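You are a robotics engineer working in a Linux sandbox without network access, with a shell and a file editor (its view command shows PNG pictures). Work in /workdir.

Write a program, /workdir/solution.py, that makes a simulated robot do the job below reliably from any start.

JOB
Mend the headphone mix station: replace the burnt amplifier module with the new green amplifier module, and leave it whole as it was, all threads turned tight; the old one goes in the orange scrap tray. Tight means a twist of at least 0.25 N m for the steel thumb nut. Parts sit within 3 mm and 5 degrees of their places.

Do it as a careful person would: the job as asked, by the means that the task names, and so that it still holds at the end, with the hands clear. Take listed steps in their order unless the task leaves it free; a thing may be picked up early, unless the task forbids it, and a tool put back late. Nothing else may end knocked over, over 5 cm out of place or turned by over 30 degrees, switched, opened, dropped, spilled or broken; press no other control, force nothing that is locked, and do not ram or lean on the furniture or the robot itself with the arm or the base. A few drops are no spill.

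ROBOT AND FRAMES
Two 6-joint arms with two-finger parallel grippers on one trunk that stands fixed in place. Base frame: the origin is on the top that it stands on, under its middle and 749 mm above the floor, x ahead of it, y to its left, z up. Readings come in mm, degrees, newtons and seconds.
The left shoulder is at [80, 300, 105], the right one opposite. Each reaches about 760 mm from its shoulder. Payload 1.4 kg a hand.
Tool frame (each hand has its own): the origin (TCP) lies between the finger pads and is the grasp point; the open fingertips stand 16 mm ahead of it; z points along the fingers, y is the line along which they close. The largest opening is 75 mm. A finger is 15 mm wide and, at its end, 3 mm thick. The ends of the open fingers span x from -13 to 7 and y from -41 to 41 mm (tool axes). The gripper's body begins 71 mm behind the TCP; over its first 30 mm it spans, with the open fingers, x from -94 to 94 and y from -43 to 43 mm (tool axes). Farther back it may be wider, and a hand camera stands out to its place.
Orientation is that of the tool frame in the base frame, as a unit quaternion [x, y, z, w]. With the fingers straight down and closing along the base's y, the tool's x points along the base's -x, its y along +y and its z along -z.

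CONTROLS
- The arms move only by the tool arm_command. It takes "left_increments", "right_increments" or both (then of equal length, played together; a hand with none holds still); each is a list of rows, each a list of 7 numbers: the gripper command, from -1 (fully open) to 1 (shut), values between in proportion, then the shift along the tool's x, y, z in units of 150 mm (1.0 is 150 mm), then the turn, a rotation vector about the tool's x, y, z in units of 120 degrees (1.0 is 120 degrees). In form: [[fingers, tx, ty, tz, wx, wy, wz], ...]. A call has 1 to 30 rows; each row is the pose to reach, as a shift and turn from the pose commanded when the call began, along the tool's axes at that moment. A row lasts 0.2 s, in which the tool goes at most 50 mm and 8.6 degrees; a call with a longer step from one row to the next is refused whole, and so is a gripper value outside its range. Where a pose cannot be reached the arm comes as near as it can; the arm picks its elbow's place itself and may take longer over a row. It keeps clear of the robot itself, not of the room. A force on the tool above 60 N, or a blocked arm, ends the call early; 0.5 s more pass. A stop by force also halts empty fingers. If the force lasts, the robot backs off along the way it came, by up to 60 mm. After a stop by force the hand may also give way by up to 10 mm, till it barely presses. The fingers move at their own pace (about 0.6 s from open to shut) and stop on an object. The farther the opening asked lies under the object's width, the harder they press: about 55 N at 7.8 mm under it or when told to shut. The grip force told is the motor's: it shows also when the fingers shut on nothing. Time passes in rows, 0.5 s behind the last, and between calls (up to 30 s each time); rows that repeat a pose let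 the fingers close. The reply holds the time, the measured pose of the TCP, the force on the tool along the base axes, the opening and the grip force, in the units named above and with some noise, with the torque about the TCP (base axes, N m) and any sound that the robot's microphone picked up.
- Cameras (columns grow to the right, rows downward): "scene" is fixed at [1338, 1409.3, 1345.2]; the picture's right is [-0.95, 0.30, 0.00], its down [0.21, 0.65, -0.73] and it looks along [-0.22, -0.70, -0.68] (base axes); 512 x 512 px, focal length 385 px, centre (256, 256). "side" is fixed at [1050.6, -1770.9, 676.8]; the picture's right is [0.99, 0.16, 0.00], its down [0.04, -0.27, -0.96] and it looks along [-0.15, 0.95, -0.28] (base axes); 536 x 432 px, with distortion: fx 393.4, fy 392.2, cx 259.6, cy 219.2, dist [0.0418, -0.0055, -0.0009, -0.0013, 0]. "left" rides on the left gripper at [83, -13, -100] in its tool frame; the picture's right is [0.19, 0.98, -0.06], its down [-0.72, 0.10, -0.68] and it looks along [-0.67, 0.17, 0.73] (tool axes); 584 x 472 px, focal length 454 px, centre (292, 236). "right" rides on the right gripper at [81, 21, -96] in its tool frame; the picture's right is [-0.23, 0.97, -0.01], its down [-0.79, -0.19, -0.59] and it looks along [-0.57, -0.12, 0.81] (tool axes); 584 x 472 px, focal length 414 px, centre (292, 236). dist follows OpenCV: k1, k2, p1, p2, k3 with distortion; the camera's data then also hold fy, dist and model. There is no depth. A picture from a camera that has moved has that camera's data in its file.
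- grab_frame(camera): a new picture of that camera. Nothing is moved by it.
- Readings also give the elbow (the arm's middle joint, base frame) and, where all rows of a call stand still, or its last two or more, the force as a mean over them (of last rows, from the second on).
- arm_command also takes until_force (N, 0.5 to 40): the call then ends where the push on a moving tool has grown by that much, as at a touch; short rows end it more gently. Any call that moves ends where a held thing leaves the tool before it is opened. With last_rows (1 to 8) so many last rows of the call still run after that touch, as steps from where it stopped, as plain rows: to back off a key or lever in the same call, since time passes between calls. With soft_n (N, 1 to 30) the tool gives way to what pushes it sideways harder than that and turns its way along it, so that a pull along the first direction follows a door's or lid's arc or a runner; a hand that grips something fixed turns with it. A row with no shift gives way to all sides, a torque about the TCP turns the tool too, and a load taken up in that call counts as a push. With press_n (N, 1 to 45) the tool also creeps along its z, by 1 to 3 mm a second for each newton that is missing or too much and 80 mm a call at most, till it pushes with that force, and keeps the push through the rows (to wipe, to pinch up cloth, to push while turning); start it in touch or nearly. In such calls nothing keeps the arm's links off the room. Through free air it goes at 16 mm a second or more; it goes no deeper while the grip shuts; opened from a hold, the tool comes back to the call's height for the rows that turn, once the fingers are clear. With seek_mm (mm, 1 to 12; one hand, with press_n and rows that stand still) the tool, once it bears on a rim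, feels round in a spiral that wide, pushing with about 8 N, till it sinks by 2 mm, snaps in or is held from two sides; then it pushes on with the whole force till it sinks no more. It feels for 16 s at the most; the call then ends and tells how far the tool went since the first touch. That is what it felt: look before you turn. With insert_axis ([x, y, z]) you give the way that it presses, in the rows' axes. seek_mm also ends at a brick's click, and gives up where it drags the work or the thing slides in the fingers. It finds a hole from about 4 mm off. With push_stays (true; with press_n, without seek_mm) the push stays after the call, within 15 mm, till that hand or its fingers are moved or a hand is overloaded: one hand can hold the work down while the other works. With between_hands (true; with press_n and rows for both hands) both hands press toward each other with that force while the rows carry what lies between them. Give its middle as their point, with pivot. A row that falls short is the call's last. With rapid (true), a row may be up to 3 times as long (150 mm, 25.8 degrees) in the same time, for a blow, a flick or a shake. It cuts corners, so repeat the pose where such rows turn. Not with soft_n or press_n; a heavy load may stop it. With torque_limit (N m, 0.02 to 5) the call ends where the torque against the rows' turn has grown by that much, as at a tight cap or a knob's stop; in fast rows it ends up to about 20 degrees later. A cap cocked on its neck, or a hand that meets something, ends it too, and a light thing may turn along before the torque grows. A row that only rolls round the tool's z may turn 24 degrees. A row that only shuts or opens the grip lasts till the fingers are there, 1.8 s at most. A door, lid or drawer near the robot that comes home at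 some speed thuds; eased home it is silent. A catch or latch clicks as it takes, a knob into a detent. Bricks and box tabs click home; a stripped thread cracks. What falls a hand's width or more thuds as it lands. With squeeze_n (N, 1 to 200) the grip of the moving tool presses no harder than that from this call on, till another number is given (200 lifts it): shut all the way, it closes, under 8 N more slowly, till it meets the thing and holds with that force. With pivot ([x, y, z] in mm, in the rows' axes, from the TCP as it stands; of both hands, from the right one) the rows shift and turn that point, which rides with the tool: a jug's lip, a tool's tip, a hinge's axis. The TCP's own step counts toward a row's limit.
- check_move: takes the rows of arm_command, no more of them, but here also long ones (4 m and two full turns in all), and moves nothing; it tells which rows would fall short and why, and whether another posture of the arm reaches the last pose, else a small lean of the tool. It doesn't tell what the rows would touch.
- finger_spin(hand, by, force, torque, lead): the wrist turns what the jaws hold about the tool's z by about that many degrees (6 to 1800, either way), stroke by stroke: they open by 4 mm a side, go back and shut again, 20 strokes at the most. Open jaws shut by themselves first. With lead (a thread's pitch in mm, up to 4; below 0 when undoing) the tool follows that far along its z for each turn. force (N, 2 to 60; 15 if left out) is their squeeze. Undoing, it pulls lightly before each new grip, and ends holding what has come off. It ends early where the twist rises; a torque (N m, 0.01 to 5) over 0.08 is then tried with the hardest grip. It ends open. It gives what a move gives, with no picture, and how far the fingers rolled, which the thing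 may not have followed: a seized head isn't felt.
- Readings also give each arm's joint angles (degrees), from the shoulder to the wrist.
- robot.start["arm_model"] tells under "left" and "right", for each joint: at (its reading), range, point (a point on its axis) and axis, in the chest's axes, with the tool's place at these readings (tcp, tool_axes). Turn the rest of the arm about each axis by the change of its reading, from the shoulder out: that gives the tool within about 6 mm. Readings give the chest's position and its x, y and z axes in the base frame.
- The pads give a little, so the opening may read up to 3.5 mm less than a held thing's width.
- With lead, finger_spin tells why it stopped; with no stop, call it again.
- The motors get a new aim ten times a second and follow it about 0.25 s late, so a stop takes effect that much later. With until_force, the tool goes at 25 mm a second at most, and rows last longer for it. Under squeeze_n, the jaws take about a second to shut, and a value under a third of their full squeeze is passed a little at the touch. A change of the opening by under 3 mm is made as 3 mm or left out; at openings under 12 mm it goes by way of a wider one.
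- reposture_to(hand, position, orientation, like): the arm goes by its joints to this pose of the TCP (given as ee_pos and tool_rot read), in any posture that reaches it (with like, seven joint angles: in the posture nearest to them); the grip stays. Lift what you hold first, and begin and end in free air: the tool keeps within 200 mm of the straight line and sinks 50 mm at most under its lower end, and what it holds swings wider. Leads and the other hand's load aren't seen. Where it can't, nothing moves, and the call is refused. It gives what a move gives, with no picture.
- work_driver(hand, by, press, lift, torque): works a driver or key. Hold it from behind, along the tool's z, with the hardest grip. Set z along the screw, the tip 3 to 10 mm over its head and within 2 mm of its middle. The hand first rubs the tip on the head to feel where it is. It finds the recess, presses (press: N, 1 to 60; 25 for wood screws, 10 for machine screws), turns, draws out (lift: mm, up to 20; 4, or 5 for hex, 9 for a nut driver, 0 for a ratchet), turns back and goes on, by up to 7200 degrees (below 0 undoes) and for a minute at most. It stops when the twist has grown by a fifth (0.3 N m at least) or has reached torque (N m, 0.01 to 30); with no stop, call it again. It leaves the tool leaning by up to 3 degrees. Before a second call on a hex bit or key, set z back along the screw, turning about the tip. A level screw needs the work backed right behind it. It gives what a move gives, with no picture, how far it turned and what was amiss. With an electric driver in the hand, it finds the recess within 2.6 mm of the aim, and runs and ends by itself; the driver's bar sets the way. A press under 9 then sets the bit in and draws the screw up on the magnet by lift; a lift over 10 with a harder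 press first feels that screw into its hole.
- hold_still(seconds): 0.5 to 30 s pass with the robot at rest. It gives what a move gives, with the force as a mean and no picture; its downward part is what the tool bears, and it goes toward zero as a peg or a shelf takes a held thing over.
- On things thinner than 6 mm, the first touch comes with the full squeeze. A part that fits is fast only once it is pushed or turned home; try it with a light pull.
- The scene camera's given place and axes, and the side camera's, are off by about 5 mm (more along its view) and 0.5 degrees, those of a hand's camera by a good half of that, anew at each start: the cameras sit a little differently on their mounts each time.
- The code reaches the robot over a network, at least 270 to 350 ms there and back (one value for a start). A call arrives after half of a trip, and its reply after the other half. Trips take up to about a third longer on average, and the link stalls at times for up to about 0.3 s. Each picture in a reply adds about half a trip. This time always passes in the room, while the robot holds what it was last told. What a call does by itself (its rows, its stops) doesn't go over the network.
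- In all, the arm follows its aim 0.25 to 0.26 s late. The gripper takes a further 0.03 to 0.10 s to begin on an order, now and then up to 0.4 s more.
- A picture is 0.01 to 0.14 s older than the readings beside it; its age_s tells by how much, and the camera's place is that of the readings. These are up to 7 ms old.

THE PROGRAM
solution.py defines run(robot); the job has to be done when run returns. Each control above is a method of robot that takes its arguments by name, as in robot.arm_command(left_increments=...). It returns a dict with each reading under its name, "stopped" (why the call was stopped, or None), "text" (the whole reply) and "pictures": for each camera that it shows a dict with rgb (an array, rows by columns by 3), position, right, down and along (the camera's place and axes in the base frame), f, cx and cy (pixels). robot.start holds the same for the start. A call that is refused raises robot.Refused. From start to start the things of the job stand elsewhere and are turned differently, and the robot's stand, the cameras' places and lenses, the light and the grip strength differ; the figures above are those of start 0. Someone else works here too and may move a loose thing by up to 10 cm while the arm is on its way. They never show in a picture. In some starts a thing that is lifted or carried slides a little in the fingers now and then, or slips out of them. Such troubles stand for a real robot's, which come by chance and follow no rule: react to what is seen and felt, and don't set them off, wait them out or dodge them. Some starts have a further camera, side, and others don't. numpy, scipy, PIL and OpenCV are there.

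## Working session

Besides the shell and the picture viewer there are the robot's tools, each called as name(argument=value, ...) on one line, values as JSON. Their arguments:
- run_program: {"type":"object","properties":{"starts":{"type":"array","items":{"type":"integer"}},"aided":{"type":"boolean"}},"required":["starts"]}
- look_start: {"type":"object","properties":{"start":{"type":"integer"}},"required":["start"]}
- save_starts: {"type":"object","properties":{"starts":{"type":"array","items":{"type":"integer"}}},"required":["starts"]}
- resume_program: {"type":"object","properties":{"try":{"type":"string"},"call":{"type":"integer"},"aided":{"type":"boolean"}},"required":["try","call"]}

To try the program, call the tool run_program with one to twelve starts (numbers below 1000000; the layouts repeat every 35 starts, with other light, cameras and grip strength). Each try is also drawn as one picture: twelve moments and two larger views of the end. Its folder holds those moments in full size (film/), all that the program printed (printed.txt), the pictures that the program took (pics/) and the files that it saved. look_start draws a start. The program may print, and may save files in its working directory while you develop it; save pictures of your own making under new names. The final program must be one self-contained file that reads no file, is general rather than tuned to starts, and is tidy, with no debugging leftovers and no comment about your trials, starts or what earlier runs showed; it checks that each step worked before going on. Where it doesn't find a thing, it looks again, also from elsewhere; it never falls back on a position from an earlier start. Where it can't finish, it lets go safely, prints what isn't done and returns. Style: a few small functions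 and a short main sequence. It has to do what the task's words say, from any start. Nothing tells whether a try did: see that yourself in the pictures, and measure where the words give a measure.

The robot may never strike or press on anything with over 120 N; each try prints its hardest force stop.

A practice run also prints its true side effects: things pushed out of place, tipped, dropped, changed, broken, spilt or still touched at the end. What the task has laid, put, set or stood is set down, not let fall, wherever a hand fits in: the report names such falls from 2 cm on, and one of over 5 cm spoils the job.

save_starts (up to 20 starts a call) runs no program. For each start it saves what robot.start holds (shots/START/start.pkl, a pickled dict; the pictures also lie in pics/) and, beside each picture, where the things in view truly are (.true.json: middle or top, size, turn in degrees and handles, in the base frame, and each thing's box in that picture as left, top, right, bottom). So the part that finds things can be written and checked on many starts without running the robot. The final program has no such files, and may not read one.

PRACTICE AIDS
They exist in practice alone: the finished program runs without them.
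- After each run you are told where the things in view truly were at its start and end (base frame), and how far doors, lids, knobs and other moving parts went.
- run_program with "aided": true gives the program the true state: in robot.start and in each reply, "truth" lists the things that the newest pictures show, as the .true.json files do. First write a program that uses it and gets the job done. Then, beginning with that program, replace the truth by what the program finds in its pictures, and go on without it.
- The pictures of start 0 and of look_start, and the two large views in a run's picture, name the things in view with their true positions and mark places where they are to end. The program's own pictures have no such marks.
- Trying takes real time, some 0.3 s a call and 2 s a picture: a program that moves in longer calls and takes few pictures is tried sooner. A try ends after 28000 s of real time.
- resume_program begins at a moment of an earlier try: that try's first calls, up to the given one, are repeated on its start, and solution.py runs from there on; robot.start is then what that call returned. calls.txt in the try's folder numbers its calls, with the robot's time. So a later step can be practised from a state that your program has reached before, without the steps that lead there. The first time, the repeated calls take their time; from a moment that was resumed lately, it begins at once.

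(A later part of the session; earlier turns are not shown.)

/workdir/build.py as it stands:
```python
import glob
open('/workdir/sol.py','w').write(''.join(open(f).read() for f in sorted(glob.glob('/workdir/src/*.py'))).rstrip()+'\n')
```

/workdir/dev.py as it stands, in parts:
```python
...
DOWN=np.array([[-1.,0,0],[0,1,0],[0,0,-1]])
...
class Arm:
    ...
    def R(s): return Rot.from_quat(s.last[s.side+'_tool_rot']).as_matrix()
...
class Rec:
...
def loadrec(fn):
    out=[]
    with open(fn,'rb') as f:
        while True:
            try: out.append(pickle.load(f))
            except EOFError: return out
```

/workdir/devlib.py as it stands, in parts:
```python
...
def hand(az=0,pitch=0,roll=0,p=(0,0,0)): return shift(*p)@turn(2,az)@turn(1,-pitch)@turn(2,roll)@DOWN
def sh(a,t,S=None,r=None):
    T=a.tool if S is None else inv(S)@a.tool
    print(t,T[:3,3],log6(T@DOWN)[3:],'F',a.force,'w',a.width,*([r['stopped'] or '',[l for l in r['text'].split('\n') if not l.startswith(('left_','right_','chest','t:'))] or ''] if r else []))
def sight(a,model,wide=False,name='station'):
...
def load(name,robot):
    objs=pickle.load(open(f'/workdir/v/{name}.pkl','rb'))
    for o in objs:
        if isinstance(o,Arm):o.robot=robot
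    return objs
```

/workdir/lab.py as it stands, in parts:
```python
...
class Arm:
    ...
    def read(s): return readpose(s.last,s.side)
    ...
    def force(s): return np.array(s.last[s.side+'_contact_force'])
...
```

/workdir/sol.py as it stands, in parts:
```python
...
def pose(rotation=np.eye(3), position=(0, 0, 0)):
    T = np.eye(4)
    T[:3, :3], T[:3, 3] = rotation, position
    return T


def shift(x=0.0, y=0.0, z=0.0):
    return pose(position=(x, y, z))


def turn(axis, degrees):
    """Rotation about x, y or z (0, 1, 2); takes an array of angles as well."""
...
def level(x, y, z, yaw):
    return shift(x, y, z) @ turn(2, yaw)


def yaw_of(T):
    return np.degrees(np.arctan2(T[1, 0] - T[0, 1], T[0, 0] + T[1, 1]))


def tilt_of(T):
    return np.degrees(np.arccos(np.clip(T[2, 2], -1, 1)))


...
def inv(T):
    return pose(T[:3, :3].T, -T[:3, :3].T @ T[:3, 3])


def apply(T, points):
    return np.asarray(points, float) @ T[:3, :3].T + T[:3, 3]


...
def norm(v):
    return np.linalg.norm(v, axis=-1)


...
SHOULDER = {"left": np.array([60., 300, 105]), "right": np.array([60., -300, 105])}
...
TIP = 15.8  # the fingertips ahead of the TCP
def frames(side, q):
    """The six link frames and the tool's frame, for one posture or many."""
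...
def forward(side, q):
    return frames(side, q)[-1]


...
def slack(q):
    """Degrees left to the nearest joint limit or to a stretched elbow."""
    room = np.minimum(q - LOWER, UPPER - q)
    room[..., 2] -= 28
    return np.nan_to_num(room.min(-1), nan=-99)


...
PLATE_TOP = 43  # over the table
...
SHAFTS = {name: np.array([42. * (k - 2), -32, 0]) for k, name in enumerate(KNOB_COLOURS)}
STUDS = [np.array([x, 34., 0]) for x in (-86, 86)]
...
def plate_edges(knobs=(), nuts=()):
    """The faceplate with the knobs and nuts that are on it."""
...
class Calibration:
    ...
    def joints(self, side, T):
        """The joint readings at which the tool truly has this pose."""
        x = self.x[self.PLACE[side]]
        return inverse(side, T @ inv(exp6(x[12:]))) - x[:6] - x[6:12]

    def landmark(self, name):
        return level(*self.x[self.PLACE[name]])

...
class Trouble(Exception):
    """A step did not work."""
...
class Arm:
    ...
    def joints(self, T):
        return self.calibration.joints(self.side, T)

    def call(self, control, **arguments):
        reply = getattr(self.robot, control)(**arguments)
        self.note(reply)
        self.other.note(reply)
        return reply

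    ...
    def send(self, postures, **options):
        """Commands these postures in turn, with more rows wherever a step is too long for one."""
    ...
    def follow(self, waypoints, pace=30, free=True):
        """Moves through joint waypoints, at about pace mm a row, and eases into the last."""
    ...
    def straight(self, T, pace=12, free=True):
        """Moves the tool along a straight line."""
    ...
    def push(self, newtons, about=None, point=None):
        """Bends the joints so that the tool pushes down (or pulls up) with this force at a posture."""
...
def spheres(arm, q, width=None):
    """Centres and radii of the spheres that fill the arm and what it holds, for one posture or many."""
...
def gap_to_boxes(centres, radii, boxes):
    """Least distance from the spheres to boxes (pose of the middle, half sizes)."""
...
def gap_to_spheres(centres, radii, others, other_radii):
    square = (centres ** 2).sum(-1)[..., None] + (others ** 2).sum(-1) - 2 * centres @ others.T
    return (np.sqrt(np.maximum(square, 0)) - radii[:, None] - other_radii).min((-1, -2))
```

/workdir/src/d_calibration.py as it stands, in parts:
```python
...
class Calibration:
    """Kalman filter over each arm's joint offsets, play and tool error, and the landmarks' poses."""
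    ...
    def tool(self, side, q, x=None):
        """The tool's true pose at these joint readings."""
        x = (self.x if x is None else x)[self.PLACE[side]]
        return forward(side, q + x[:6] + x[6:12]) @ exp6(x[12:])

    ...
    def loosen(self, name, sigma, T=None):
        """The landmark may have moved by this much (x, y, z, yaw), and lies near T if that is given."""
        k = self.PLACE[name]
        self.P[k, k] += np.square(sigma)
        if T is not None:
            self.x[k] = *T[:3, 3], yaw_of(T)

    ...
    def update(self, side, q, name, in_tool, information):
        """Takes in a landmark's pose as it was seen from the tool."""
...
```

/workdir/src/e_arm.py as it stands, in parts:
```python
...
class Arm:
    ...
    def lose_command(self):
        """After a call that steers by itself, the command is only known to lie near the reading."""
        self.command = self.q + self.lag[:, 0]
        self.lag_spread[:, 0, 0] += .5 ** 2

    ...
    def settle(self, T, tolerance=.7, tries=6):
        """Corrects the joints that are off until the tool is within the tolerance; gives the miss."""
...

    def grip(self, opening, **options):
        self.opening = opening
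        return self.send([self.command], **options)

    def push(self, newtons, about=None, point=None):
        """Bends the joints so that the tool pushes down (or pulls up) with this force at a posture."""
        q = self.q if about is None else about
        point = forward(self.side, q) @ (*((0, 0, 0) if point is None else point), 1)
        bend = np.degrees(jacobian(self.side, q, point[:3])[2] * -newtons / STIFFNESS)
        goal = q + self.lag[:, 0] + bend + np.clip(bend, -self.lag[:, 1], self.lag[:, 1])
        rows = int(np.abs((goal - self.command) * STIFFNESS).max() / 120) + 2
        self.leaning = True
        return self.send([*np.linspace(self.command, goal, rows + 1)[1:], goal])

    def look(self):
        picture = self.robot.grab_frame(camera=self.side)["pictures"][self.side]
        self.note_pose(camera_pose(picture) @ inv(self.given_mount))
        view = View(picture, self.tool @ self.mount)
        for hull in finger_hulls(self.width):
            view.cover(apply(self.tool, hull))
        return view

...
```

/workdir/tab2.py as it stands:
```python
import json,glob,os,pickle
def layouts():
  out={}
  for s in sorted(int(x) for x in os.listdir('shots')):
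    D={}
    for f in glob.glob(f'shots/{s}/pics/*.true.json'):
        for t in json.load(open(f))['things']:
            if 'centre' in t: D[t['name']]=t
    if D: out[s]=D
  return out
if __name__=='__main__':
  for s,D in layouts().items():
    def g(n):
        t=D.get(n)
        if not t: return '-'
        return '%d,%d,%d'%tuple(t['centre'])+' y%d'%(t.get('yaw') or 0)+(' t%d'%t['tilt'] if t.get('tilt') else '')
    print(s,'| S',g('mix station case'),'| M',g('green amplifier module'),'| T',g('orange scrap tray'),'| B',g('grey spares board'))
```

View /workdir/v/a.png

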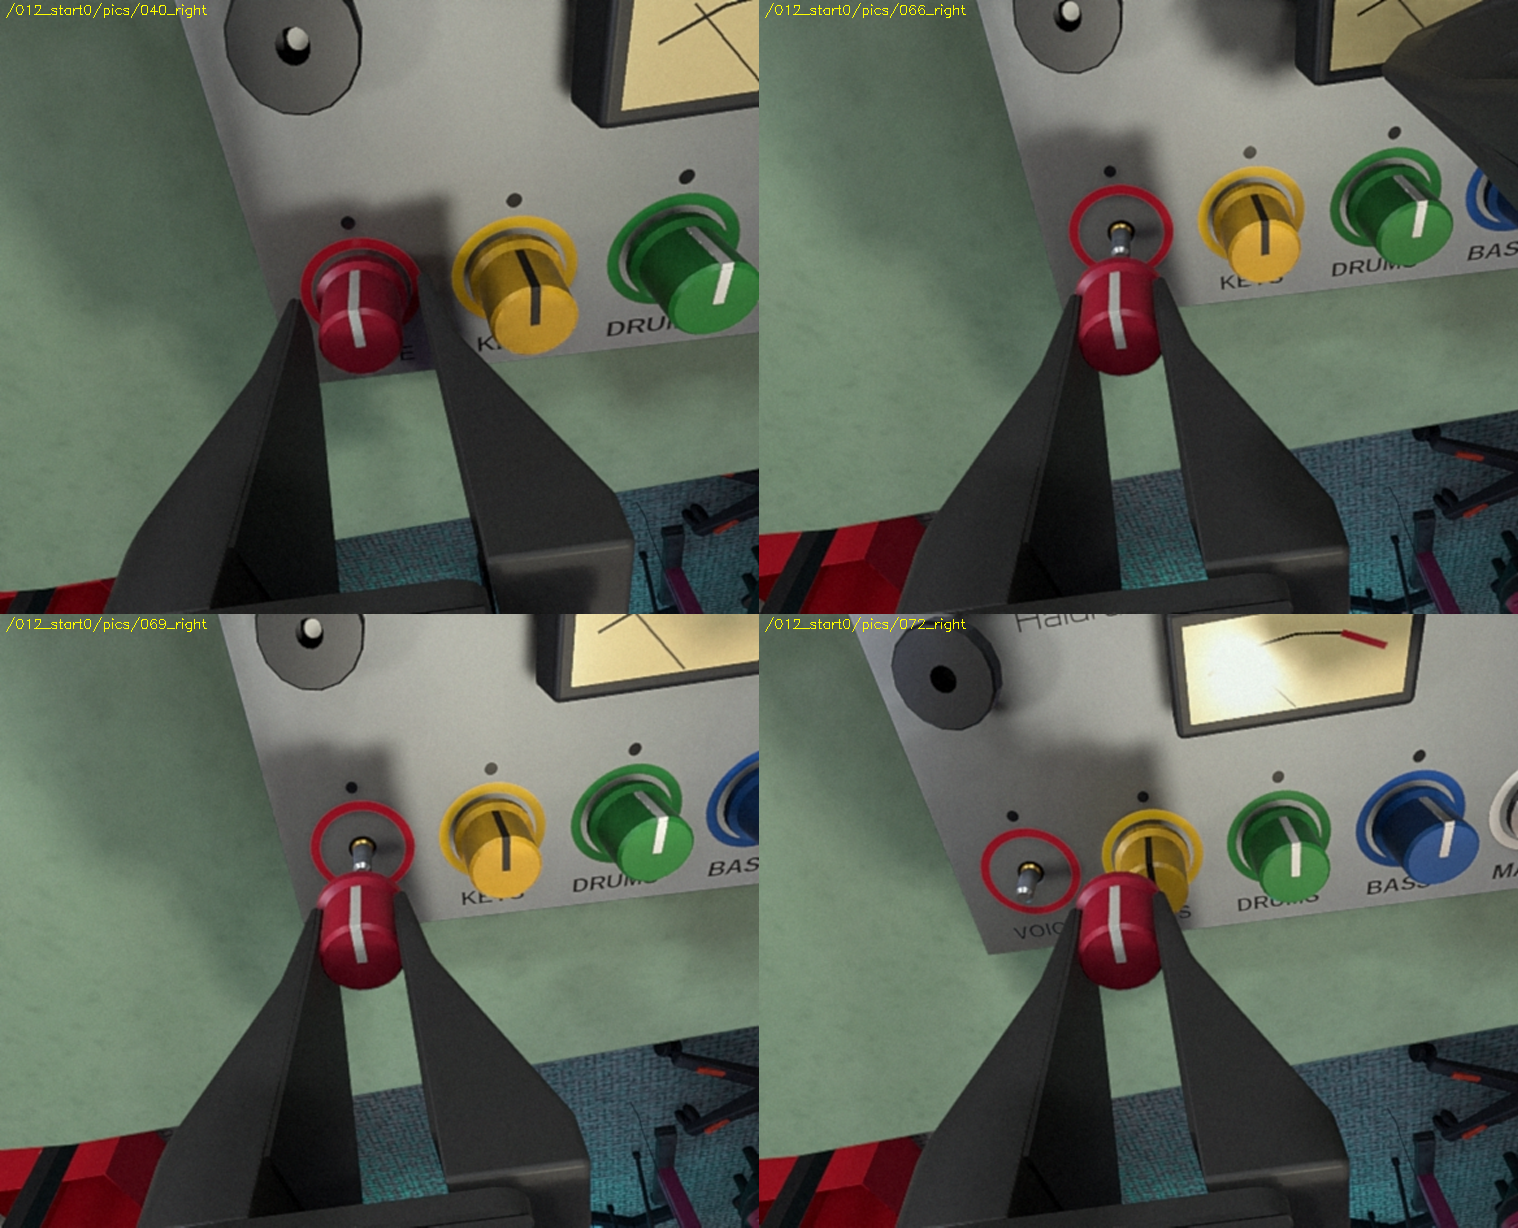

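```bash
cd /workdir && python - <<'E'
from devlib import *
rec=loadrec('runs/012_start0/rec.pkl')
for i,(n,k,r) in enumerate(rec):
    if n=='arm_command':
        side=[x for x in k if 'incr' in x][0][:-11]
        if r['stopped'] or i in range(28,42):print(i,side,len(k[side+'_increments']),np.array(k[side+'_increments'][-1])*[1,150,150,150,120,120,120],r['t'],r[side+'_ee_pos'],r[side+'_contact_force'],r[side+'_width'],r['stopped'])
print(rec[40][2]['text'])
E
```

```text
28 right 2 [ 0.15 -7.11 -2.04 -2.85  0.13 -2.05  0.08] 55.0 [270.1, -302.9, 77.6] [1.0, 0.6, -0.3] 31.6 None
30 right 4 [ 0.15  4.18  0.   26.43 -0.16  1.07 -0.5 ] 57.2 [269.5, -302.4, 55.4] [-0.2, 0.2, 1.0] 31.6 None
32 right 2 [ 0.15 -0.16  0.66 -1.12  0.02 -0.51  0.38] 59.0 [269.5, -302.4, 55.4] [0.8, -0.1, 1.2] 31.6 None
33 right 2 [ 0.15  0.62  0.66  2.26  0.12  0.58 -0.36] 60.2 [269.4, -301.7, 53.5] [-0.8, 0.1, 0.5] 31.6 None
34 right 2 [ 0.15 -1.18 -0.48 -3.64 -0.15 -1.15  0.33] 61.4 [269.9, -302.1, 53.9] [2.0, -0.5, 0.2] 31.6 None
35 right 1 [1. 0. 0. 0. 0. 0. 0.] 62.5 [269.4, -302.6, 54.1] [-0.8, 0.3, -0.4] 19.6 stopped in row 1 (right hand): the force on the tool passed its limit at 60 N (the readings are from after the stop); the commanded pose is now the measured one
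36 left 12 [   1.   -117.83 -212.54   57.9    10.5   -28.22   17.86] 65.7 [217.9, -177.6, 119.2] [-0.6, 6.6, -1.9] 0.0 None
37 left 7 [  1.    -9.09 -14.55  47.6    0.15  -0.48  -0.09] 67.9 [218.4, -218.7, 90.8] [-1.2, 4.9, -1.1] 0.0 None
38 left 3 [ 1.   19.12  3.29 16.39 -0.29  0.94 -0.17] 69.3 [220.0, -223.1, 81.3] [0.6, -1.9, 2.8] 0.0 None
39 left 5 [ 1.   76.03  7.02 13.05 -0.97 14.37  1.5 ] 71.1 [218.8, -221.1, 77.8] [-1.0, 0.6, 11.7] 0.0 None
40 left 5 [ 1.   72.71  6.46 18.14 -1.28 14.57  0.72] 72.9 [217.0, -217.8, 72.1] [-1.5, 4.0, 21.5] 0.0 None
41 left 5 [ 1.   66.74  5.62 19.22 -1.22 14.58  0.66] 75.2 [222.3, -233.2, 86.5] [0.1, 1.0, 0.4] 0.0 stopped in row 5 (left hand): the arm was blocked (hand on something outside); the commanded pose is now the measured one
t: 72.9
left_ee_pos: [217.0, -217.8, 72.1]
left_tool_rot: [0.518, 0.782, -0.207, 0.279]
left_contact_force: [-1.5, 4.0, 21.5]
left_torque: [-0.16, -0.08, 0.0]
left_width: 0.0
left_gripper_force: 42.0
left_joint angles: [73.3, 34.3, 0.0, 78.6, 26.5, 92.1, 5.5]
left_elbow: [108.0, 138.2, 323.1]
right_ee_pos: [269.5, -302.7, 54.1]
right_tool_rot: [-0.013, 1.0, 0.003, 0.02]
right_contact_force: [0.4, -0.4, -0.9]
right_torque: [0.0, 0.07, 0.01]
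right_width: 19.6
right_gripper_force: 55.0
right_joint angles: [-0.6, -3.8, 0.0, 124.3, 57.3, 89.6, -2.1]
right_elbow: [61.9, -300.1, 368.0]
left joints allow a turn about the tool's z of: [120.0, -110.0]
chest position: [0.0, 0.1, 105.0]
chest axes: [[1.0, 0.0, 0.0001], [0.0, 1.0, -0.0001], [-0.0001, 0.0001, 1.0]]
stops so far: 1, the hardest at 60 N
```

```bash
cd /workdir && python - <<'E'
s=open('devlib.py').read()
s=s.replace("not l.startswith(('left_','right_','chest','t:'))","not l.startswith(('left_','right_','chest','t:','stops so','stopped in')) and 'joints allow' not in l").replace("r['stopped'] or ''","(r['stopped'] or '')[:110]")
open('devlib.py','w').write(s)
E
cat > solution.py <<'E'
import sys,os; sys.path.insert(0,'/workdir')
from devlib import *
def run(robot):
    robot=Rec(robot);c,L,R=load('a',robot);S=c.landmark('station');z=S[2,3]-43
    for az,p,roll,xy in((-45,5,0,(280,70)),(-45,25,0,(400,20)),(-45,45,0,(420,0)),(-45,35,80,(400,20))):
        H=hand(az,p,roll,(*xy,z))@shift(z=-TIP)
        L.follow([L.joints(shift(z=60)@H)]);L.straight(shift(z=15)@H);L.straight(shift(z=-6)@H,free=False);q=L.q;T0=L.tool
        for f in (10,20,24,28,32,36,40,45):
            r=L.push(f,q,(0,0,TIP));print(p,f,L.force,(L.command-L.q).round(1),(L.tool-T0)[:3,3].round(1),round(norm((forward('left',L.command)-forward('left',L.q))[:3,3])),(r['stopped'] or '')[:70])
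            if r['stopped']:break
        L.push(0,q);L.straight(shift(z=60)@H)
    H=hand(-45,30,0,(400,20,z))@shift(z=-TIP)
    L.follow([L.joints(shift(z=60)@H)]);L.straight(shift(z=15)@H);L.straight(shift(z=-6)@H,free=False);T0=L.tool
    for k in range(3):
        r=L.send([L.command]*10,press_n=35,push_stays=True);sh(L,'press',T0,r);print(L.call('hold_still',seconds=1)['left_contact_force'])
    L.straight(shift(z=60)@H);sh(L,'up',T0)
E
```

```text
(no output)
```

resume_program(try="runs/012_start0", call=21)

```text
start 0: the program ran to its end; ended at 152 s after 56 calls; force stops 0; side effects: none; picture: runs/013_start0/film.png
truly, at the start (base frame, mm): mix station case middle [244.0, -215.0, 20.0], turned 85.0 degrees; mix station faceplate middle [244.0, -215.0, 42.0], turned 85.0 degrees; green amplifier module middle [336.0, 318.0, 12.0], turned 138.0 degrees; steel thumb nut middle [203.0, -298.0, 41.0], turned 85.0 degrees; steel thumb nut middle [218.0, -127.0, 41.0], turned 85.0 degrees; red level knob middle [269.0, -302.0, 46.0], turned 85.0 degrees; yellow level knob middle [273.0, -260.0, 46.0], turned 85.0 degrees; green level knob middle [276.0, -218.0, 46.0], turned 85.0 degrees; blue level knob middle [280.0, -176.0, 46.0], turned 85.0 degrees; white level knob middle [283.0, -134.0, 46.0], turned 85.0 degrees; orange scrap tray top [218.0, 227.0, 4.0], turned -89.0 degrees; grey spares board middle [255.0, 248.0, -1.0], turned 105.0 degrees; orange scrap tray middle [218.0, 227.0, 11.0], turned -89.0 degrees; blue album cassette middle [237.0, -356.0, -272.0], turned -172.0 degrees; black stylus scale middle [275.0, 219.0, -296.0], turned 98.0 degrees; pink polishing cloth middle [95.0, -600.0, 9.0], its own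 corners [[110.0, -711.0, -8.0], [89.0, -618.0, -9.0], [3.0, -545.0, -9.0], [192.0, -581.0, -9.0]], 32% lying open
truly, at the end (base frame, mm): mix station case middle [244.0, -215.0, 20.0], turned 85.0 degrees; mix station faceplate middle [244.0, -215.0, 42.0], turned 85.0 degrees; green amplifier module middle [336.0, 318.0, 12.0], turned 138.0 degrees; steel thumb nut middle [203.0, -298.0, 41.0], turned 85.0 degrees; steel thumb nut middle [218.0, -127.0, 41.0], turned 85.0 degrees; red level knob middle [269.0, -302.0, 46.0], turned 85.0 degrees; yellow level knob middle [273.0, -260.0, 46.0], turned 85.0 degrees; green level knob middle [276.0, -218.0, 46.0], turned 85.0 degrees; blue level knob middle [280.0, -176.0, 46.0], turned 85.0 degrees; white level knob middle [283.0, -134.0, 46.0], turned 85.0 degrees; orange scrap tray top [218.0, 227.0, 4.0], turned -89.0 degrees; grey spares board middle [255.0, 248.0, -1.0], turned 105.0 degrees; orange scrap tray middle [218.0, 227.0, 11.0], turned -89.0 degrees; green bubble level middle [284.0, -21.0, -296.0], turned 91.0 degrees; walnut record brush middle [280.0, 94.0, -291.0], turned 88.0 degrees; silver record weight middle [288.0, -116.0, -288.0], turned 95.0 degrees
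 1.2 20.8] [ 0.1  4.9  3.3 -2.3 -0.7  0. ] [-0.5  0.4 -1.6] 42 
5 24 [-1.4  0.1 23.9] [ 0.1  5.4  4.2 -3.1 -0.8  0.1] [-0.6  0.6 -1.9] 50 
5 28 [ 1.1 -2.7 29.1] [ 0.1  6.2  4.5 -3.4 -0.8  0.2] [-2.3  2.1 -3.5] 55 
5 32 [ 0.  -0.4 31. ] [ 0.2  6.6  5.  -3.7 -0.9  0.2] [-3.2  2.8 -6.4] 59 
5 36 [ 0.9 -2.7 35.6] [ 0.2  7.4  5.5 -4.  -1.   0.1] [-3.5  2.8 -6.7] 67 
5 40 [-0.2 -1.6 38. ] [ 0.2  8.5  5.8 -4.  -1.1  0.1] [-3.6  3.2 -7.3] 74 
5 45 [ 0.7 -0.8 42.6] [ 0.2  9.4  6.7 -4.6 -1.2  0.2] [-3.9  3.1 -7.8] 83 
25 10 [ 0.9 -0.3 11.6] [ 0.1  3.6  2.4  4.4 -0.6 -0. ] [-1.2  0.8 -2.3] 57 
25 20 [-0.9 -0.4 20.6] [ 0.2  6.5  4.2  8.1 -0.9  0.1] [-5.   3.5 -5.7] 99 
25 24 [ 0.9 -1.1 22.6] [ 0.2  7.4  5.   9.7 -1.   0.1] [-5.9  4.  -8. ] 115 
25 28 [ 0.6 -2.2 25.8] [ 0.2  8.2  5.9 11.3 -1.1  0.1] [ -6.9   4.9 -11.1] 131 
25 32 [-0.1  0.  28.3] [ 0.3  9.4  6.8 12.9 -1.2  0.2] [ -7.4   5.  -11.8] 147 
25 36 [ 1.8 -3.3 34.5] [ 0.3 10.6  7.5 14.7 -1.4  0.1] [ -7.8   5.3 -12.2] 164 
25 40 [-0.3 -3.4 36.1] [ 0.3 11.7  8.4 16.3 -1.6  0.2] [ -8.3   5.5 -13.2] 180 
25 45 [1.1 1.9 6.2] [ 0.  -0.1 -0.1 -0.2  0.1  0. ] [-1.5 -1.6 -0.8] 2 stopped in row 4 (left hand): the arm was blocked (hand on something o
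45 10 [-0.9 -1.   9.3] [ 0.1  2.8  2.2  7.1 -0.8 -0.4] [-2.4  2.1 -3. ] 66 
45 20 [-0.7 -1.6 19.9] [ 0.3  5.8  4.2 15.5 -1.3 -0.4] [-6.2  4.6 -8. ] 134 
45 24 [ 1.  -4.  21.9] [ 0.3  6.5  5.2 19.  -1.6 -0.4] [ -7.6   5.4 -12.7] 158 
45 28 [ 1.1 -1.2 25.6] [ 0.3  7.7  6.2 22.3 -1.8 -0.4] [ -8.4   5.7 -13.6] 185 
45 32 [-2.8  0.9  2.5] [ 0.2 -1.2 -0.8 -1.3  0.3 -0.4] [ 5.4 -6.4  5.3] 21 stopped in row 3 (left hand): the arm was blocked (hand on something o
35 10 [ 3.1 -4.8  9.9] [ 0.5  0.7  3.1  1.2 -1.8  0.4] [-2.5  3.4 -3.9] 37 
35 20 [ 4.1 -5.3 15.1] [ 0.5  3.8  4.2  9.9 -4.9  2.1] [-5.9  5.9 -7.9] 100 
35 24 [ 2.3 -6.3 17.9] [ 0.5  5.1  4.6 13.7 -6.   2.7] [-6.6  6.3 -9.2] 125 
35 28 [ 5.3 -8.8 19.2] [ 0.5  6.   5.3 16.8 -7.2  3.5] [ -7.7   7.5 -12.2] 148 
35 32 [-0.6  1.   2. ] [ 0.6 -3.5  1.4 -7.5  1.6 -1.3] [ 1.9 -4.8 -1.6] 43 stopped in row 3 (left hand): the arm was blocked (hand on something o
press [ 1.56 -1.67  6.13] [  -0.16 -177.07   -0.53] F [-14.   13.8  26.3] w 0.0  
[-14.9, 14.2, 31.4]
press [ 2.7  -2.03  8.38] [  -0.4  -175.48   -0.73] F [-16.5  14.2  32.2] w 0.0  
[-17.3, 15.1, 31.4]
press [ 2.7  -2.03  8.38] [  -0.4  -175.48   -0.73] F [-16.9  14.9  32.2] w 0.0  
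[-16.1, 14.1, 32.8]
up [-36.24  -1.41   4.84] [ -0.96 176.66   0.03] F [-2.4  1.9 -0.4] w 0.0
```

```bash
cd /workdir && cat > src/f_bench.py <<'E'
# ------------------------------------------------------------------ planning

REST = {"left": np.array([15, -55, 120, 70, 0, 0.]), "right": np.array([-15, -55, 120, 70, 0, 0.])}
POLE = (shift(20, 0, 400), np.array([45, 45, 400]))
WEIGHT, HOLD = 13, 26  # of the station, and the push that holds it down
HOLD_POINTS = [(x, y, 0) for s in (-1, 1) for x, y in ((100 * s, 3), (75 * s, 3), (52 * s, 3), (52 * s, 26), (104 * s, -10))]
HOLD_POINTS += [(x, 21, 20) for x in (-21, 0, 21)]


def upright(T, half):
    """The box of these half sizes that stands on a pose."""
    return T @ shift(z=half[2]), np.array(half, float)


def pointing(swing, pitch, roll):
    """Tool orientation: straight down, rolled, then pitched outward in the direction swing."""
    return turn(2, swing) @ turn(1, -np.asarray(pitch)) @ turn(2, roll) @ DOWN


def grid(*axes):
    return np.array(list(itertools.product(*axes)), float).T


class Bench:
    """What is known of the table and the things on it, and the arms' ways among them."""

    def __init__(self, robot):
        self.calibration = Calibration()
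        self.arms = left, right = [Arm(robot, side, self.calibration) for side in SHOULDER]
        left.other, right.other = right, left
        self.knobs, self.nuts, self.closed = set(SHAFTS), {0, 1}, True
        self.things = {}
        self.random = np.random.default_rng(0)

    @property
    def station(self):
        return self.calibration.landmark("station")

    @property
    def table(self):
        return self.station[2, 3] - PLATE_TOP

    def boxes(self, skip=()):
        S = self.station
        boxes = {"pole": POLE, "case": upright(S @ shift(z=-PLATE_TOP), (110, 65, PLATE_TOP / 2))}
        if self.closed:
            boxes["meter"] = upright(S @ shift(0, 26), (30, 15, 10))
        for name, at in SHAFTS.items():
            boxes[name] = upright(S @ shift(*at), (10.5, 10.5, 11.5) if name in self.knobs else (3, 3, 8))
        for k, at in enumerate(STUDS):
            boxes[k] = upright(S @ shift(*at), (12, 12, 7.5) if k in self.nuts else (3, 3, 7.5))
        boxes.update(self.things)
        return [box for name, box in boxes.items() if name not in skip]

    def gap(self, arm, q, width=None, skip=(), alone=False):
        """The arm's clearance from everything, for one posture or many."""
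        centres, radii = spheres(arm, q, width)
        gap = gap_to_boxes(centres, radii, self.boxes(skip))
        if "table" not in skip:
            gap = np.minimum(gap, (centres[..., 2] - radii).min(-1) - self.table)
        if not alone:
            gap = np.minimum(gap, gap_to_spheres(centres, radii, *spheres(arm.other, arm.other.q)) - 4)
        return np.nan_to_num(gap, nan=-99)

    def path_gap(self, arm, path):
        """The least clearance on a path; less is asked near its ends, where the arm is slow."""
        legs = [np.linspace(a, b, int(np.abs(b - a).max() / 1.5) + 2)[1:] for a, b in itertools.pairwise(path)]
        q = np.vstack([path[0], *legs])
        gap = self.gap(arm, q)
        wanted = np.full(len(q), 18.)
        for end in (0, -1):
            wanted = np.minimum(wanted, gap[end] - 1.5 + .8 * np.abs(q - q[end]).max(1))
        return (gap - wanted).min()

    def travel(self, arm, goal):
        """Moves to a posture by the shortest clear way that is found."""
        ends = arm.calibration.tool(arm.side, np.array([arm.q, goal]))
        paths = [[arm.q, goal]]
        for k in range(400):
            rise, spread = 12 + k % 10 * 12, min(k // 10 * 4, 80)
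            vias = [arm.joints(shift(*self.random.normal(0, spread, 2), rise) @ T) for T in ends]
            vias = [np.where(slack(v) > 0, v, q + (0, -rise / 8, 0, 0, 0, 0)) for v, q in zip(vias, (arm.q, goal))]
            middle = [(vias[0] + vias[1]) / 2 + self.random.normal((0, -spread / 5, 0, 0, 0, 0), spread / 5)][:k // 10]
            paths.append([arm.q, vias[0], *middle, vias[1], goal])
        for path in paths:
            if min([slack(q) for q in path[1:-1]], default=1) > 0 and self.path_gap(arm, path) > 0:
                return arm.follow(path[1:])
        raise Trouble(f"the {arm.side} arm finds no clear way")

    def rest(self, arm):
        if np.abs(arm.q - REST[arm.side]).max() > 5:
            self.travel(arm, REST[arm.side])

    def ease(self, arm, poses, width, skip=(), rise=35):
        """How comfortably the arm takes these poses and rises from them; below 0 it cannot."""
        low, high = arm.joints(poses), arm.joints(shift(z=rise) @ poses)
        room = np.minimum(slack(low), slack(high)) - 2
        ok = np.flatnonzero(room > 0)
        gap = np.full(len(poses), -99.)
        gap[ok] = np.minimum(*(self.gap(arm, q[ok], width, skip, alone=True) for q in (low, high)))
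        return np.where(gap > 0, np.minimum(room, 12) + np.minimum(gap, 4), -99)

    def plan_hold(self, arm, grasps, merits, at, points, width):
        """Chooses one of the arm's grasps and a posture in which the other hand holds the station down."""
        holder, S = arm.other, self.station
        points = np.array(points, float)
        tips = [WEIGHT * edge + HOLD * (edge - s * points[:, k]) for k, edge in enumerate((105, 60)) for s in (-1, 1)]
        levers = [edge - s * at[k] for k, edge in enumerate((105, 60)) for s in (-1, 1)]
        bearable = np.min(np.array(tips).T / levers, 1)
        index, swing, pitch, roll = grid(range(len(points)), (-50, -25, 0, 25, 50), (0, 12, 22, 32, 42), range(-100, 101, 25))
        index = index.astype(int)
        places = apply(S, points[index])
        away = places - SHOULDER[holder.side]
        poses = pointing(np.degrees(np.arctan2(away[:, 1], away[:, 0])) + swing, pitch, roll)
        poses[:, :3, 3] = places - TIP * poses[:, :3, 2] + np.outer(np.abs(poses[:, 2, 0]) * 6.5, (0, 0, 1))
        ease = self.ease(holder, shift(z=6) @ poses, 0, rise=20)
        q = holder.joints(poses)
        wrist = frames(holder.side, q)[3][:, :3, 3]
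        bend = HOLD * np.degrees(norm((wrist - places)[:, :2]) / 1e4 + 1e-2)
        merit = ease / 2 + np.minimum(bearable[index], 24) * 2 - np.maximum(bend - 22, 0) * 2 - (points[index, 2] > 0) * 3
        ok = np.flatnonzero((ease > 0) & (bend < 36))
        ok = ok[np.argsort(-merit[ok])[:700]]
        if not len(ok):
            return -999, None, None
        hold = spheres(holder, q[ok], 0)
        best = -999, None, None
        for grasp, worth in zip(grasps, merits):
            swept = [spheres(arm, arm.joints(shift(z=rise) @ grasp), width) for rise in (0, 35)]
            gap = np.minimum(*(gap_to_spheres(*hold, *balls) for balls in swept))
            total = merit[ok] + worth + np.minimum(gap, 25) - 100 * (gap < 8)
            if total.max() > best[0]:
                best = total.max(), grasp, poses[ok[total.argmax()]]
                self.why = gap[total.argmax()], bend[ok[total.argmax()]], bearable[index[ok[total.argmax()]]], points[index[ok[total.argmax()]]], pitch[ok[total.argmax()]]
        return best


E
python - <<'E'
s=open('/workdir/src/d_calibration.py').read()
print('ok')
E
python build.py; cat > plan_test.py <<'E'
from devlib import *
import tab2,time
class Fake:
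    def __init__(s,n): s.start=pickle.load(open(f'/workdir/shots/{n}/start.pkl','rb'))
def bench(n,D):
    b=Bench(Fake(n));t=D['mix station case'];b.calibration.loosen('station',[0]*4,level(*(np.array(t['centre'])+[0,0,14]),t['yaw']));return b
if __name__=='__main__':
  print(forward('left',REST['left']))
  for n,D in tab2.layouts().items():
    if n not in(0,5,13,49,16,20,23,29,26):continue
    b=bench(n,D);out=[];t0=time.time()
    for name,at in SHAFTS.items():
        res=[]
        for arm in b.arms:
            yaw,pitch=grid(range(0,360,15),(0,-12,12,-25,25))
            G=b.station@shift(*at)@turn(2,yaw)@shift(z=9)@turn(1,pitch)@shift(z=11)@DOWN
            m=b.ease(arm,G,32,skip=[name]);m=np.where(m>0,m-np.abs(pitch)/2,-99);k=np.argsort(-m)[:14];k=k[m[k]>-50]
            if len(k):
                r=b.plan_hold(arm,G[k],m[k],at,HOLD_POINTS,32)
                if r[1] is not None:res.append((round(r[0]),arm.side[0],round(tilt_of(r[1]@DOWN)),*[np.round(x).astype(int).tolist() for x in b.why]))
        out.append(max(res));b.knobs.discard(name)
    print(n,round(time.time()-t0),*out,sep='\n   ')
E
python plan_test.py
```

```text
ok
[[ -0.68  -0.26   0.68 194.47]
 [ -0.18   0.97   0.18 336.03]
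 [ -0.71   0.    -0.71 213.33]
 [  0.     0.     0.     1.  ]]
0
   6
   (79, 'r', 0, 25, 24, 19, [21, 21, 20], 22)
   (86, 'r', 0, 26, 22, 19, [52, 3, 0], 12)
   (79, 'r', 0, 22, 26, 20, [75, 3, 0], 22)
   (80, 'r', 0, 26, 30, 24, [100, 3, 0], 32)
   (76, 'r', 0, 18, 23, 18, [52, 26, 0], 22)
5
   4
   (75, 'r', 0, 39, 23, 15, [52, 26, 0], 22)
   (81, 'r', 0, 26, 24, 18, [52, 26, 0], 22)
   (81, 'r', 0, 25, 26, 20, [75, 3, 0], 22)
   (76, 'r', 0, 17, 27, 24, [100, 3, 0], 22)
   (74, 'r', 0, 29, 27, 18, [52, 26, 0], 22)
13
   10
   (83, 'r', 0, 24, 21, 19, [21, 21, 20], 22)
   (86, 'r', 0, 28, 22, 19, [52, 3, 0], 12)
   (81, 'l', 0, 23, 25, 20, [-75, 3, 0], 22)
   (86, 'l', 0, 25, 22, 19, [-52, 3, 0], 12)
   (84, 'l', 0, 27, 19, 19, [-21, 21, 20], 12)
16
   7
   (72, 'r', 12, 33, 22, 19, [21, 21, 20], 12)
   (72, 'r', 25, 25, 21, 19, [52, 3, 0], 0)
   (76, 'l', 0, 27, 32, 25, [52, 3, 0], 42)
   (83, 'l', 0, 27, 21, 19, [-52, 3, 0], 12)
   (83, 'l', 0, 26, 22, 19, [-21, 21, 20], 12)
20
   6
   (72, 'r', 0, 28, 34, 25, [-52, 3, 0], 42)
   (79, 'r', 0, 26, 30, 24, [-100, 3, 0], 32)
   (81, 'r', 0, 24, 26, 20, [-75, 3, 0], 22)
   (85, 'r', 0, 24, 22, 19, [-52, 3, 0], 12)
   (78, 'r', 0, 32, 22, 15, [-52, 26, 0], 12)
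23
   8
   (79, 'l', 0, 27, 21, 20, [0, 21, 20], 22)
   (86, 'r', 0, 22, 26, 24, [-100, 3, 0], 22)
   (84, 'r', 0, 22, 23, 20, [-75, 3, 0], 22)
   (81, 'r', 0, 28, 23, 18, [-52, 26, 0], 22)
   (77, 'r', 0, 31, 22, 15, [-52, 3, 0], 12)
26
   10
   (84, 'r', 0, 25, 17, 19, [21, 21, 20], 12)
   (89, 'r', 0, 25, 26, 24, [-100, 3, 0], 22)
   (88, 'r', 0, 23, 22, 20, [-75, 3, 0], 12)
   (83, 'r', 0, 26, 19, 19, [-52, 3, 0], 12)
   (77, 'r', 0, 30, 22, 20, [0, 21, 20], 12)
29
   10
   (85, 'r', 0, 28, 21, 20, [0, 21, 20], 22)
   (86, 'r', 0, 27, 17, 19, [52, 3, 0], 12)
   (86, 'l', 0, 28, 23, 20, [-75, 3, 0], 22)
   (85, 'l', 0, 30, 19, 19, [-52, 3, 0], 12)
   (83, 'l', 0, 25, 20, 19, [-21, 21, 20], 12)
49
   10
   (83, 'r', 0, 26, 21, 19, [21, 21, 20], 22)
   (83, 'r', 0, 24, 22, 18, [52, 26, 0], 12)
   (75, 'r', 12, 31, 26, 20, [75, 3, 0], 22)
   (74, 'r', 25, 28, 26, 24, [100, 3, 0], 22)
   (73, 'l', 12, 29, 22, 20, [0, 21, 20], 12)
```

```bash
cd /workdir && python - <<'E'
s=open('src/e_arm.py').read()
old=s[s.index("    def grip(self"):s.index("    def push(self")]
new='''    def grip(self, *openings):
        """Moves the fingers to these openings in turn."""
        self.opening = openings[-1]
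        rows = [[1 - opening / 37.5] + [0] * 6 for opening in openings]
        if self.call("arm_command", **{self.side + "_increments": rows})["stopped"]:
            self.lose_command()

    def clasp(self, width):
        """Shuts the fingers by steps on a part of this width; tells whether they hold it."""
        self.grip(*[w for w in width + np.array([4, .5, -3, -6.5]) if 0 < w < self.opening - 3], 0)
        return abs(self.width - width + 1) < 2.5

'''
open('src/e_arm.py','w').write(s.replace(old,new))
E
python build.py
cat >> devlib.py <<'E'
def bsave(name,b):
    r=b.arms[0].robot
    for a in b.arms:a.robot=None
    pickle.dump(b,open(f'/workdir/v/{name}.pkl','wb'))
    for a in b.arms:a.robot=r
    print('saved',name,'at call',r.count)
def bload(name,robot):
    b=pickle.load(open(f'/workdir/v/{name}.pkl','rb'))
    for a in b.arms:a.robot=robot
    return b
def hold(b,H):
    pass
E
cat > solution.py <<'E'
import sys,os; sys.path.insert(0,'/workdir')
from devlib import *
def run(robot):
    robot=Rec(robot);robot.count=21;c,L,R=load('a',robot);b=Bench.__new__(Bench);b.calibration=c;b.arms=[L,R]
    b.knobs,b.nuts,b.closed,b.things,b.random=set(SHAFTS),{0,1},True,{},np.random.default_rng(0);b.notes={}
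    spots=[(400,-300),(400,-350),(400,-400),(400,-250),(400,-200)]
    for (name,at),spot in zip(SHAFTS.items(),spots):
        M=plate_edges(b.knobs,b.nuts);arm=R
        yaw,pitch=grid(range(0,360,15),(0,))
        G=b.station@shift(*at)@turn(2,yaw)@shift(z=21)@DOWN
        m=b.ease(arm,G,32,skip=[name]);k=np.argsort(-m)[:20];k=k[m[k]>-50]
        _,g,H=b.plan_hold(arm,G[k],m[k],at,HOLD_POINTS,32);g=inv(b.station)@g;H=inv(b.station)@H;print(name,b.why,yaw_of(g@DOWN))
        G=lambda z:b.station@shift(z=z)@g
        b.travel(R,R.joints(G(30)));S=sight(R,M);R.settle(G(30),1.5)
        R.straight(G(0));S=sight(R,M);R.settle(G(0),1);print(R.clasp(20.6));S=sight(R,M);sh(R,'grip',S)
        H=S@H;up=shift(z=12)@H@shift(z=-25)
        b.travel(L,L.joints(up));L.straight(shift(z=8)@H);L.straight(shift(z=-5)@H,free=False);qh=L.q;sh(L,'touch',H@DOWN)
        r=L.push(HOLD,qh,(0,0,TIP));sh(L,'push',H@DOWN,r)
        q=R.q;z0=R.tool[2,3];log=[]
        for f in range(6,40,3):
            r=R.push(-f,q);log.append((f,round(R.tool[2,3]-z0,1),R.force[2]))
            if R.tool[2,3]>z0+12 or r['stopped']:break
        print(np.array(log).T);sh(R,'off',S,r)
        R.straight(G(30));b.knobs.discard(name);R.load=np.array([[0,0,9,13.]])
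        L.push(0,qh);L.straight(up);b.rest(L)
        S=sight(R,plate_edges(b.knobs,b.nuts));print('station',S[:3,3],yaw_of(S))
        P=shift(*spot,b.table+20)@turn(2,0)@DOWN
        b.travel(R,R.joints(shift(z=25)@P));R.straight(shift(z=4)@P);R.straight(shift(z=-5)@P,free=False);sh(R,'set',P@DOWN)
        R.follow([R.q]);R.grip(32);R.load=None;b.notes[name]=(g,R.tool);R.straight(shift(z=30)@P);R.look()
        b.things[name]=upright(shift(*spot,b.table),(11,11,11))
    bsave('knobs_off',b)
    for k,at in enumerate(STUDS):
        M=plate_edges(b.knobs,b.nuts)
        G=lambda z:b.station@shift(*at)@shift(z=22+z)@turn(2,-85)@DOWN
        R.grip(34);b.travel(R,R.joints(G(25)));S=sight(R,M);R.straight(G(0));S=sight(R,M);R.settle(G(0));sh(R,'nut',S@shift(*at))
        for i in range(2):
            r=R.call('finger_spin',hand='right',by=-720,force=40,lead=-1);R.lose_command();sh(R,'spin',S@shift(*at),r);R.look()
        break
E
```

```text
(no output)
```

resume_program(try="runs/012_start0", call=21)

```text
start 0: the program crashed; ended at 314 s after 136 calls; force stops 0; side effects: mix white is still touched; picture: runs/014_start0/film.png
truly, at the start (base frame, mm): mix station case middle [244.0, -215.0, 20.0], turned 85.0 degrees; mix station faceplate middle [244.0, -215.0, 42.0], turned 85.0 degrees; green amplifier module middle [336.0, 318.0, 12.0], turned 138.0 degrees; steel thumb nut middle [203.0, -298.0, 41.0], turned 85.0 degrees; steel thumb nut middle [218.0, -127.0, 41.0], turned 85.0 degrees; red level knob middle [269.0, -302.0, 46.0], turned 85.0 degrees; yellow level knob middle [273.0, -260.0, 46.0], turned 85.0 degrees; green level knob middle [276.0, -218.0, 46.0], turned 85.0 degrees; blue level knob middle [280.0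, -176.0, 46.0], turned 85.0 degrees; white level knob middle [283.0, -134.0, 46.0], turned 85.0 degrees; orange scrap tray top [218.0, 227.0, 4.0], turned -89.0 degrees; grey spares board middle [255.0, 248.0, -1.0], turned 105.0 degrees; orange scrap tray middle [218.0, 227.0, 11.0], turned -89.0 degrees; blue album cassette middle [237.0, -356.0, -272.0], turned -172.0 degrees; black stylus scale middle [275.0, 219.0, -296.0], turned 98.0 degrees; pink polishing cloth middle [95.0, -600.0, 9.0], its own corners [[110.0, -711.0, -8.0], [89.0, -618.0, -9.0], [3.0, -545.0, -9.0], [192.0, -581.0, -9.0]], 32% lying open
truly, at the end (base frame, mm): mix station case middle [245.0, -215.0, 20.0], turned 86.0 degrees; mix station faceplate middle [245.0, -215.0, 42.0], turned 86.0 degrees; green amplifier module middle [336.0, 318.0, 12.0], turned 138.0 degrees; steel thumb nut middle [205.0, -298.0, 41.0], turned 86.0 degrees; steel thumb nut middle [218.0, -127.0, 41.0], turned 86.0 degrees; red level knob middle [414.0, -293.0, 2.0], turned 92.0 degrees; yellow level knob middle [414.0, -339.0, 2.0], turned -178.0 degrees; green level knob middle [416.0, -390.0, 2.0], turned -178.0 degrees; blue level knob middle [410.0, -239.0, 2.0], turned 168.0 degrees; white level knob middle [283.0, -134.0, 46.0], turned 86.0 degrees; orange scrap tray top [218.0, 227.0, 4.0], turned -89.0 degrees; orange scrap tray middle [218.0, 227.0, 11.0], turned -89.0 degrees; grey spares board middle [255.0, 248.0, -1.0], turned 105.0 degrees; yellow kids t-shirt middle [-21.0, 518.0, 22.0], its own corners (two of the hem, then the upper outer ends) [[58.0, 526.0, -8.0], [-13.0, 515.0, -8.0], [-74.0, 615.0, -8.0], [37.0, 444.0, -8.0]], the middle of its top edge [-105.0, 537.0, -5.0], 20%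 lying open; silver record weight middle [288.0, -116.0, -288.0], turned 95.0 degrees; green bubble level middle [284.0, -21.0, -296.0], turned 91.0 degrees
.5 -19.9  -1. ]]
off [-24.44 -61.18  61.08] [ -9.42  14.33 178.86] F [-1. -1. -1.] w 19.6  ['heard: pop']
station [ 234.81 -219.88   32.54] 83.56852463370407
set [ 0.07  0.24 -1.56] [0.13 0.09 0.1 ] F [2.  0.3 4.2] w 19.6
green (np.float64(23.611206274744134), np.float64(29.16924871923416), np.float64(24.58695652173913), array([52.,  3.,  0.]), np.float64(22.0)) 180.0
True
grip [ -0.56 -31.9   19.68] [  -0.17    0.39 -179.71] F [ 0.5 -0.1 -0.5] w 19.6
touch [ 0.97 -0.55 -0.22] [ 0.05 -0.03 -0.31] F [ 0.6 -1.2  2.9] w 0.0
push [  2.95 -11.49  -9.38] [-2.18  0.08 -0.78] F [ 0.6  1.  23.9] w 0.0  
[[  6.    9.   12.   15.   18.   21. ]
 [  1.1   1.3   1.6   2.    2.   39.4]
 [ -5.   -7.6 -11.1 -13.1 -15.4  -1.1]]
off [ 20.36 -59.64  58.89] [  10.45  -13.3  -178.52] F [-0.3 -1.1 -1.1] w 19.6  ['heard: pop']
station [ 234.55 -219.76   32.85] 83.54558384194675
set [ 0.28  0.17 -1.17] [-0.29  0.09  0.29] F [ 1.3 -0.4  3.8] w 19.6
blue (np.float64(27.336483647220582), np.float64(30.832233090932593), np.float64(23.73015873015873), array([100.,   3.,   0.]), np.float64(32.0)) -165.00000000000003
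True
grip [ 41.03 -32.2   20.62] [  -0.12    0.57 -165.08] F [-1.4 -0.8  2.8] w 19.6
touch [2.53 2.28 1.6 ] [ 0.66 -0.17  0.15] F [-2.4 -1.9  7.1] w 0.0
push [ 3.37 -7.28 -2.91] [-0.74 -0.31  1.15] F [ 0.5 -0.7 25.9] w 0.0  
[[  6.    9.   12.   15.   18.   21. ]
 [  1.4   1.7   2.    2.3   2.5  41.3]
 [ -6.8 -10.6 -11.4 -12.4 -14.9  -0.8]]
off [ 65.54 -53.48  61.49] [  10.17  -11.04 -164.26] F [ 1.3 -0.2 -0.8] w 19.6  ['heard: pop']
station [ 234.25 -220.36   33.59] 83.54801041281894
set [-0.29  0.35 -0.79] [-0.1  -0.23  0.02] F [ 0.6 -0.7  4.4] w 19.6
white (np.float64(23.54990272969072), np.float64(30.955372667571382), np.float64(24.58695652173913), array([52.,  3.,  0.]), np.float64(42.0)) -120.00000000000001
True
grip [ 83.24 -32.58  21.62] [  -0.15    0.44 -119.72] F [ 0.7 -0.9  3.5] w 19.9
Traceback (most recent call last):
  File "solution.py", line 17, in run
    b.travel(L,L.joints(up));L.straight(shift(z=8)@H);L.straight(shift(z=-5)@H,free=False);qh=L.q;sh(L,'touch',H@DOWN)
    ~~~~~~~~^^^^^^^^^^^^^^^^
  File "/workdir/sol.py", line 734, in travel
    raise Trouble(f"the {arm.side} arm finds no clear way")
sol.Trouble: the left arm finds no clear way
```

```bash
cd /workdir; head -c 5000 runs/014_start0/printed.txt
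```

```text
red (np.float64(25.92917045065046), np.float64(23.762149095842613), np.float64(18.77777777777778), array([21., 21., 20.]), np.float64(22.0)) -90.00000000000001
True
grip [-83.99 -31.45  20.72] [ -0.23   0.3  -90.05] F [-0.4 -0.3  2.3] w 19.9
touch [-0.06 -0.21 -0.83] [-0.37 -0.13 -0.15] F [ 0.3 -6.6  3.1] w 0.0
push [-7.5   5.65 -7.17] [ 1.08  1.01 -1.27] F [ 0.6 -2.3 27. ] w 0.0  
[[  6.    9.   12.   15.   18.   21. ]
 [  1.    1.3   1.5   1.7   1.8  22.1]
 [ -7.   -8.4 -12.4 -14.3 -15.6  -1.9]]
off [-83.72 -33.18  42.71] [ -1.65  -1.56 -89.89] F [ 1.6 -0.8 -1.9] w 19.9  ['heard: pop']
station [ 234.53 -219.9    31.78] 83.51684917314931
set [ 0.68  0.03 -1.58] [-0.   -0.31 -0.09] F [ 0.4 -0.7  3.8] w 19.9
yellow (np.float64(28.03541954797189), np.float64(20.401833686851056), np.float64(18.08695652173913), array([52., 26.,  0.]), np.float64(12.0)) 180.0
True
grip [-42.51 -31.95  20.01] [  0.16  -0.56 179.59] F [0.  0.3 1.2] w 19.6
touch [-0.44 -0.33 -1.07] [-0.01  0.05  0.09] F [ 0.6 -6.7  6.8] w 0.0
push [-2.47 -7.32 -8.07] [-1.32  0.82 -0.42] F [-0.6  1.  25.3] w 0.0  
[[  6.    9.   12.   15.   18.   21.   24. ]
 [  1.4   1.2   1.7   1.9   2.6   2.9  41.2]
 [ -8.6  -9.7 -11.9 -14.  -18.5 -19.9  -1. ]]
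off [-24.44 -61.18  61.08] [ -9.42  14.33 178.86] F [-1. -1. -1.] w 19.6  ['heard: pop']
station [ 234.81 -219.88   32.54] 83.56852463370407
set [ 0.07  0.24 -1.56] [0.13 0.09 0.1 ] F [2.  0.3 4.2] w 19.6
green (np.float64(23.611206274744134), np.float64(29.16924871923416), np.float64(24.58695652173913), array([52.,  3.,  0.]), np.float64(22.0)) 180.0
True
grip [ -0.56 -31.9   19.68] [  -0.17    0.39 -179.71] F [ 0.5 -0.1 -0.5] w 19.6
touch [ 0.97 -0.55 -0.22] [ 0.05 -0.03 -0.31] F [ 0.6 -1.2  2.9] w 0.0
push [  2.95 -11.49  -9.38] [-2.18  0.08 -0.78] F [ 0.6  1.  23.9] w 0.0  
[[  6.    9.   12.   15.   18.   21. ]
 [  1.1   1.3   1.6   2.    2.   39.4]
 [ -5.   -7.6 -11.1 -13.1 -15.4  -1.1]]
off [ 20.36 -59.64  58.89] [  10.45  -13.3  -178.52] F [-0.3 -1.1 -1.1] w 19.6  ['heard: pop']
station [ 234.55 -219.76   32.85] 83.54558384194675
set [ 0.28  0.17 -1.17] [-0.29  0.09  0.29] F [ 1.3 -0.4  3.8] w 19.6
blue (np.float64(27.336483647220582), np.float64(30.832233090932593), np.float64(23.73015873015873), array([100.,   3.,   0.]), np.float64(32.0)) -165.00000000000003
True
grip [ 41.03 -32.2   20.62] [  -0.12    0.57 -165.08] F [-1.4 -0.8  2.8] w 19.6
touch [2.53 2.28 1.6 ] [ 0.66 -0.17  0.15] F [-2.4 -1.9  7.1] w 0.0
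push [ 3.37 -7.28 -2.91] [-0.74 -0.31  1.15] F [ 0.5 -0.7 25.9] w 0.0  
[[  6.    9.   12.   15.   18.   21. ]
 [  1.4   1.7   2.    2.3   2.5  41.3]
 [ -6.8 -10.6 -11.4 -12.4 -14.9  -0.8]]
off [ 65.54 -53.48  61.49] [  10.17  -11.04 -164.26] F [ 1.3 -0.2 -0.8] w 19.6  ['heard: pop']
station [ 234.25 -220.36   33.59] 83.54801041281894
set [-0.29  0.35 -0.79] [-0.1  -0.23  0.02] F [ 0.6 -0.7  4.4] w 19.6
white (np.float64(23.54990272969072), np.float64(30.955372667571382), np.float64(24.58695652173913), array([52.,  3.,  0.]), np.float64(42.0)) -120.00000000000001
True
grip [ 83.24 -32.58  21.62] [  -0.15    0.44 -119.72] F [ 0.7 -0.9  3.5] w 19.9
Traceback (most recent call last):
  File "solution.py", line 17, in run
    b.travel(L,L.joints(up));L.straight(shift(z=8)@H);L.straight(shift(z=-5)@H,free=False);qh=L.q;sh(L,'touch',H@DOWN)
    ~~~~~~~~^^^^^^^^^^^^^^^^
  File "/workdir/sol.py", line 734, in travel
    raise Trouble(f"the {arm.side} arm finds no clear way")
sol.Trouble: the left arm finds no clear way
```

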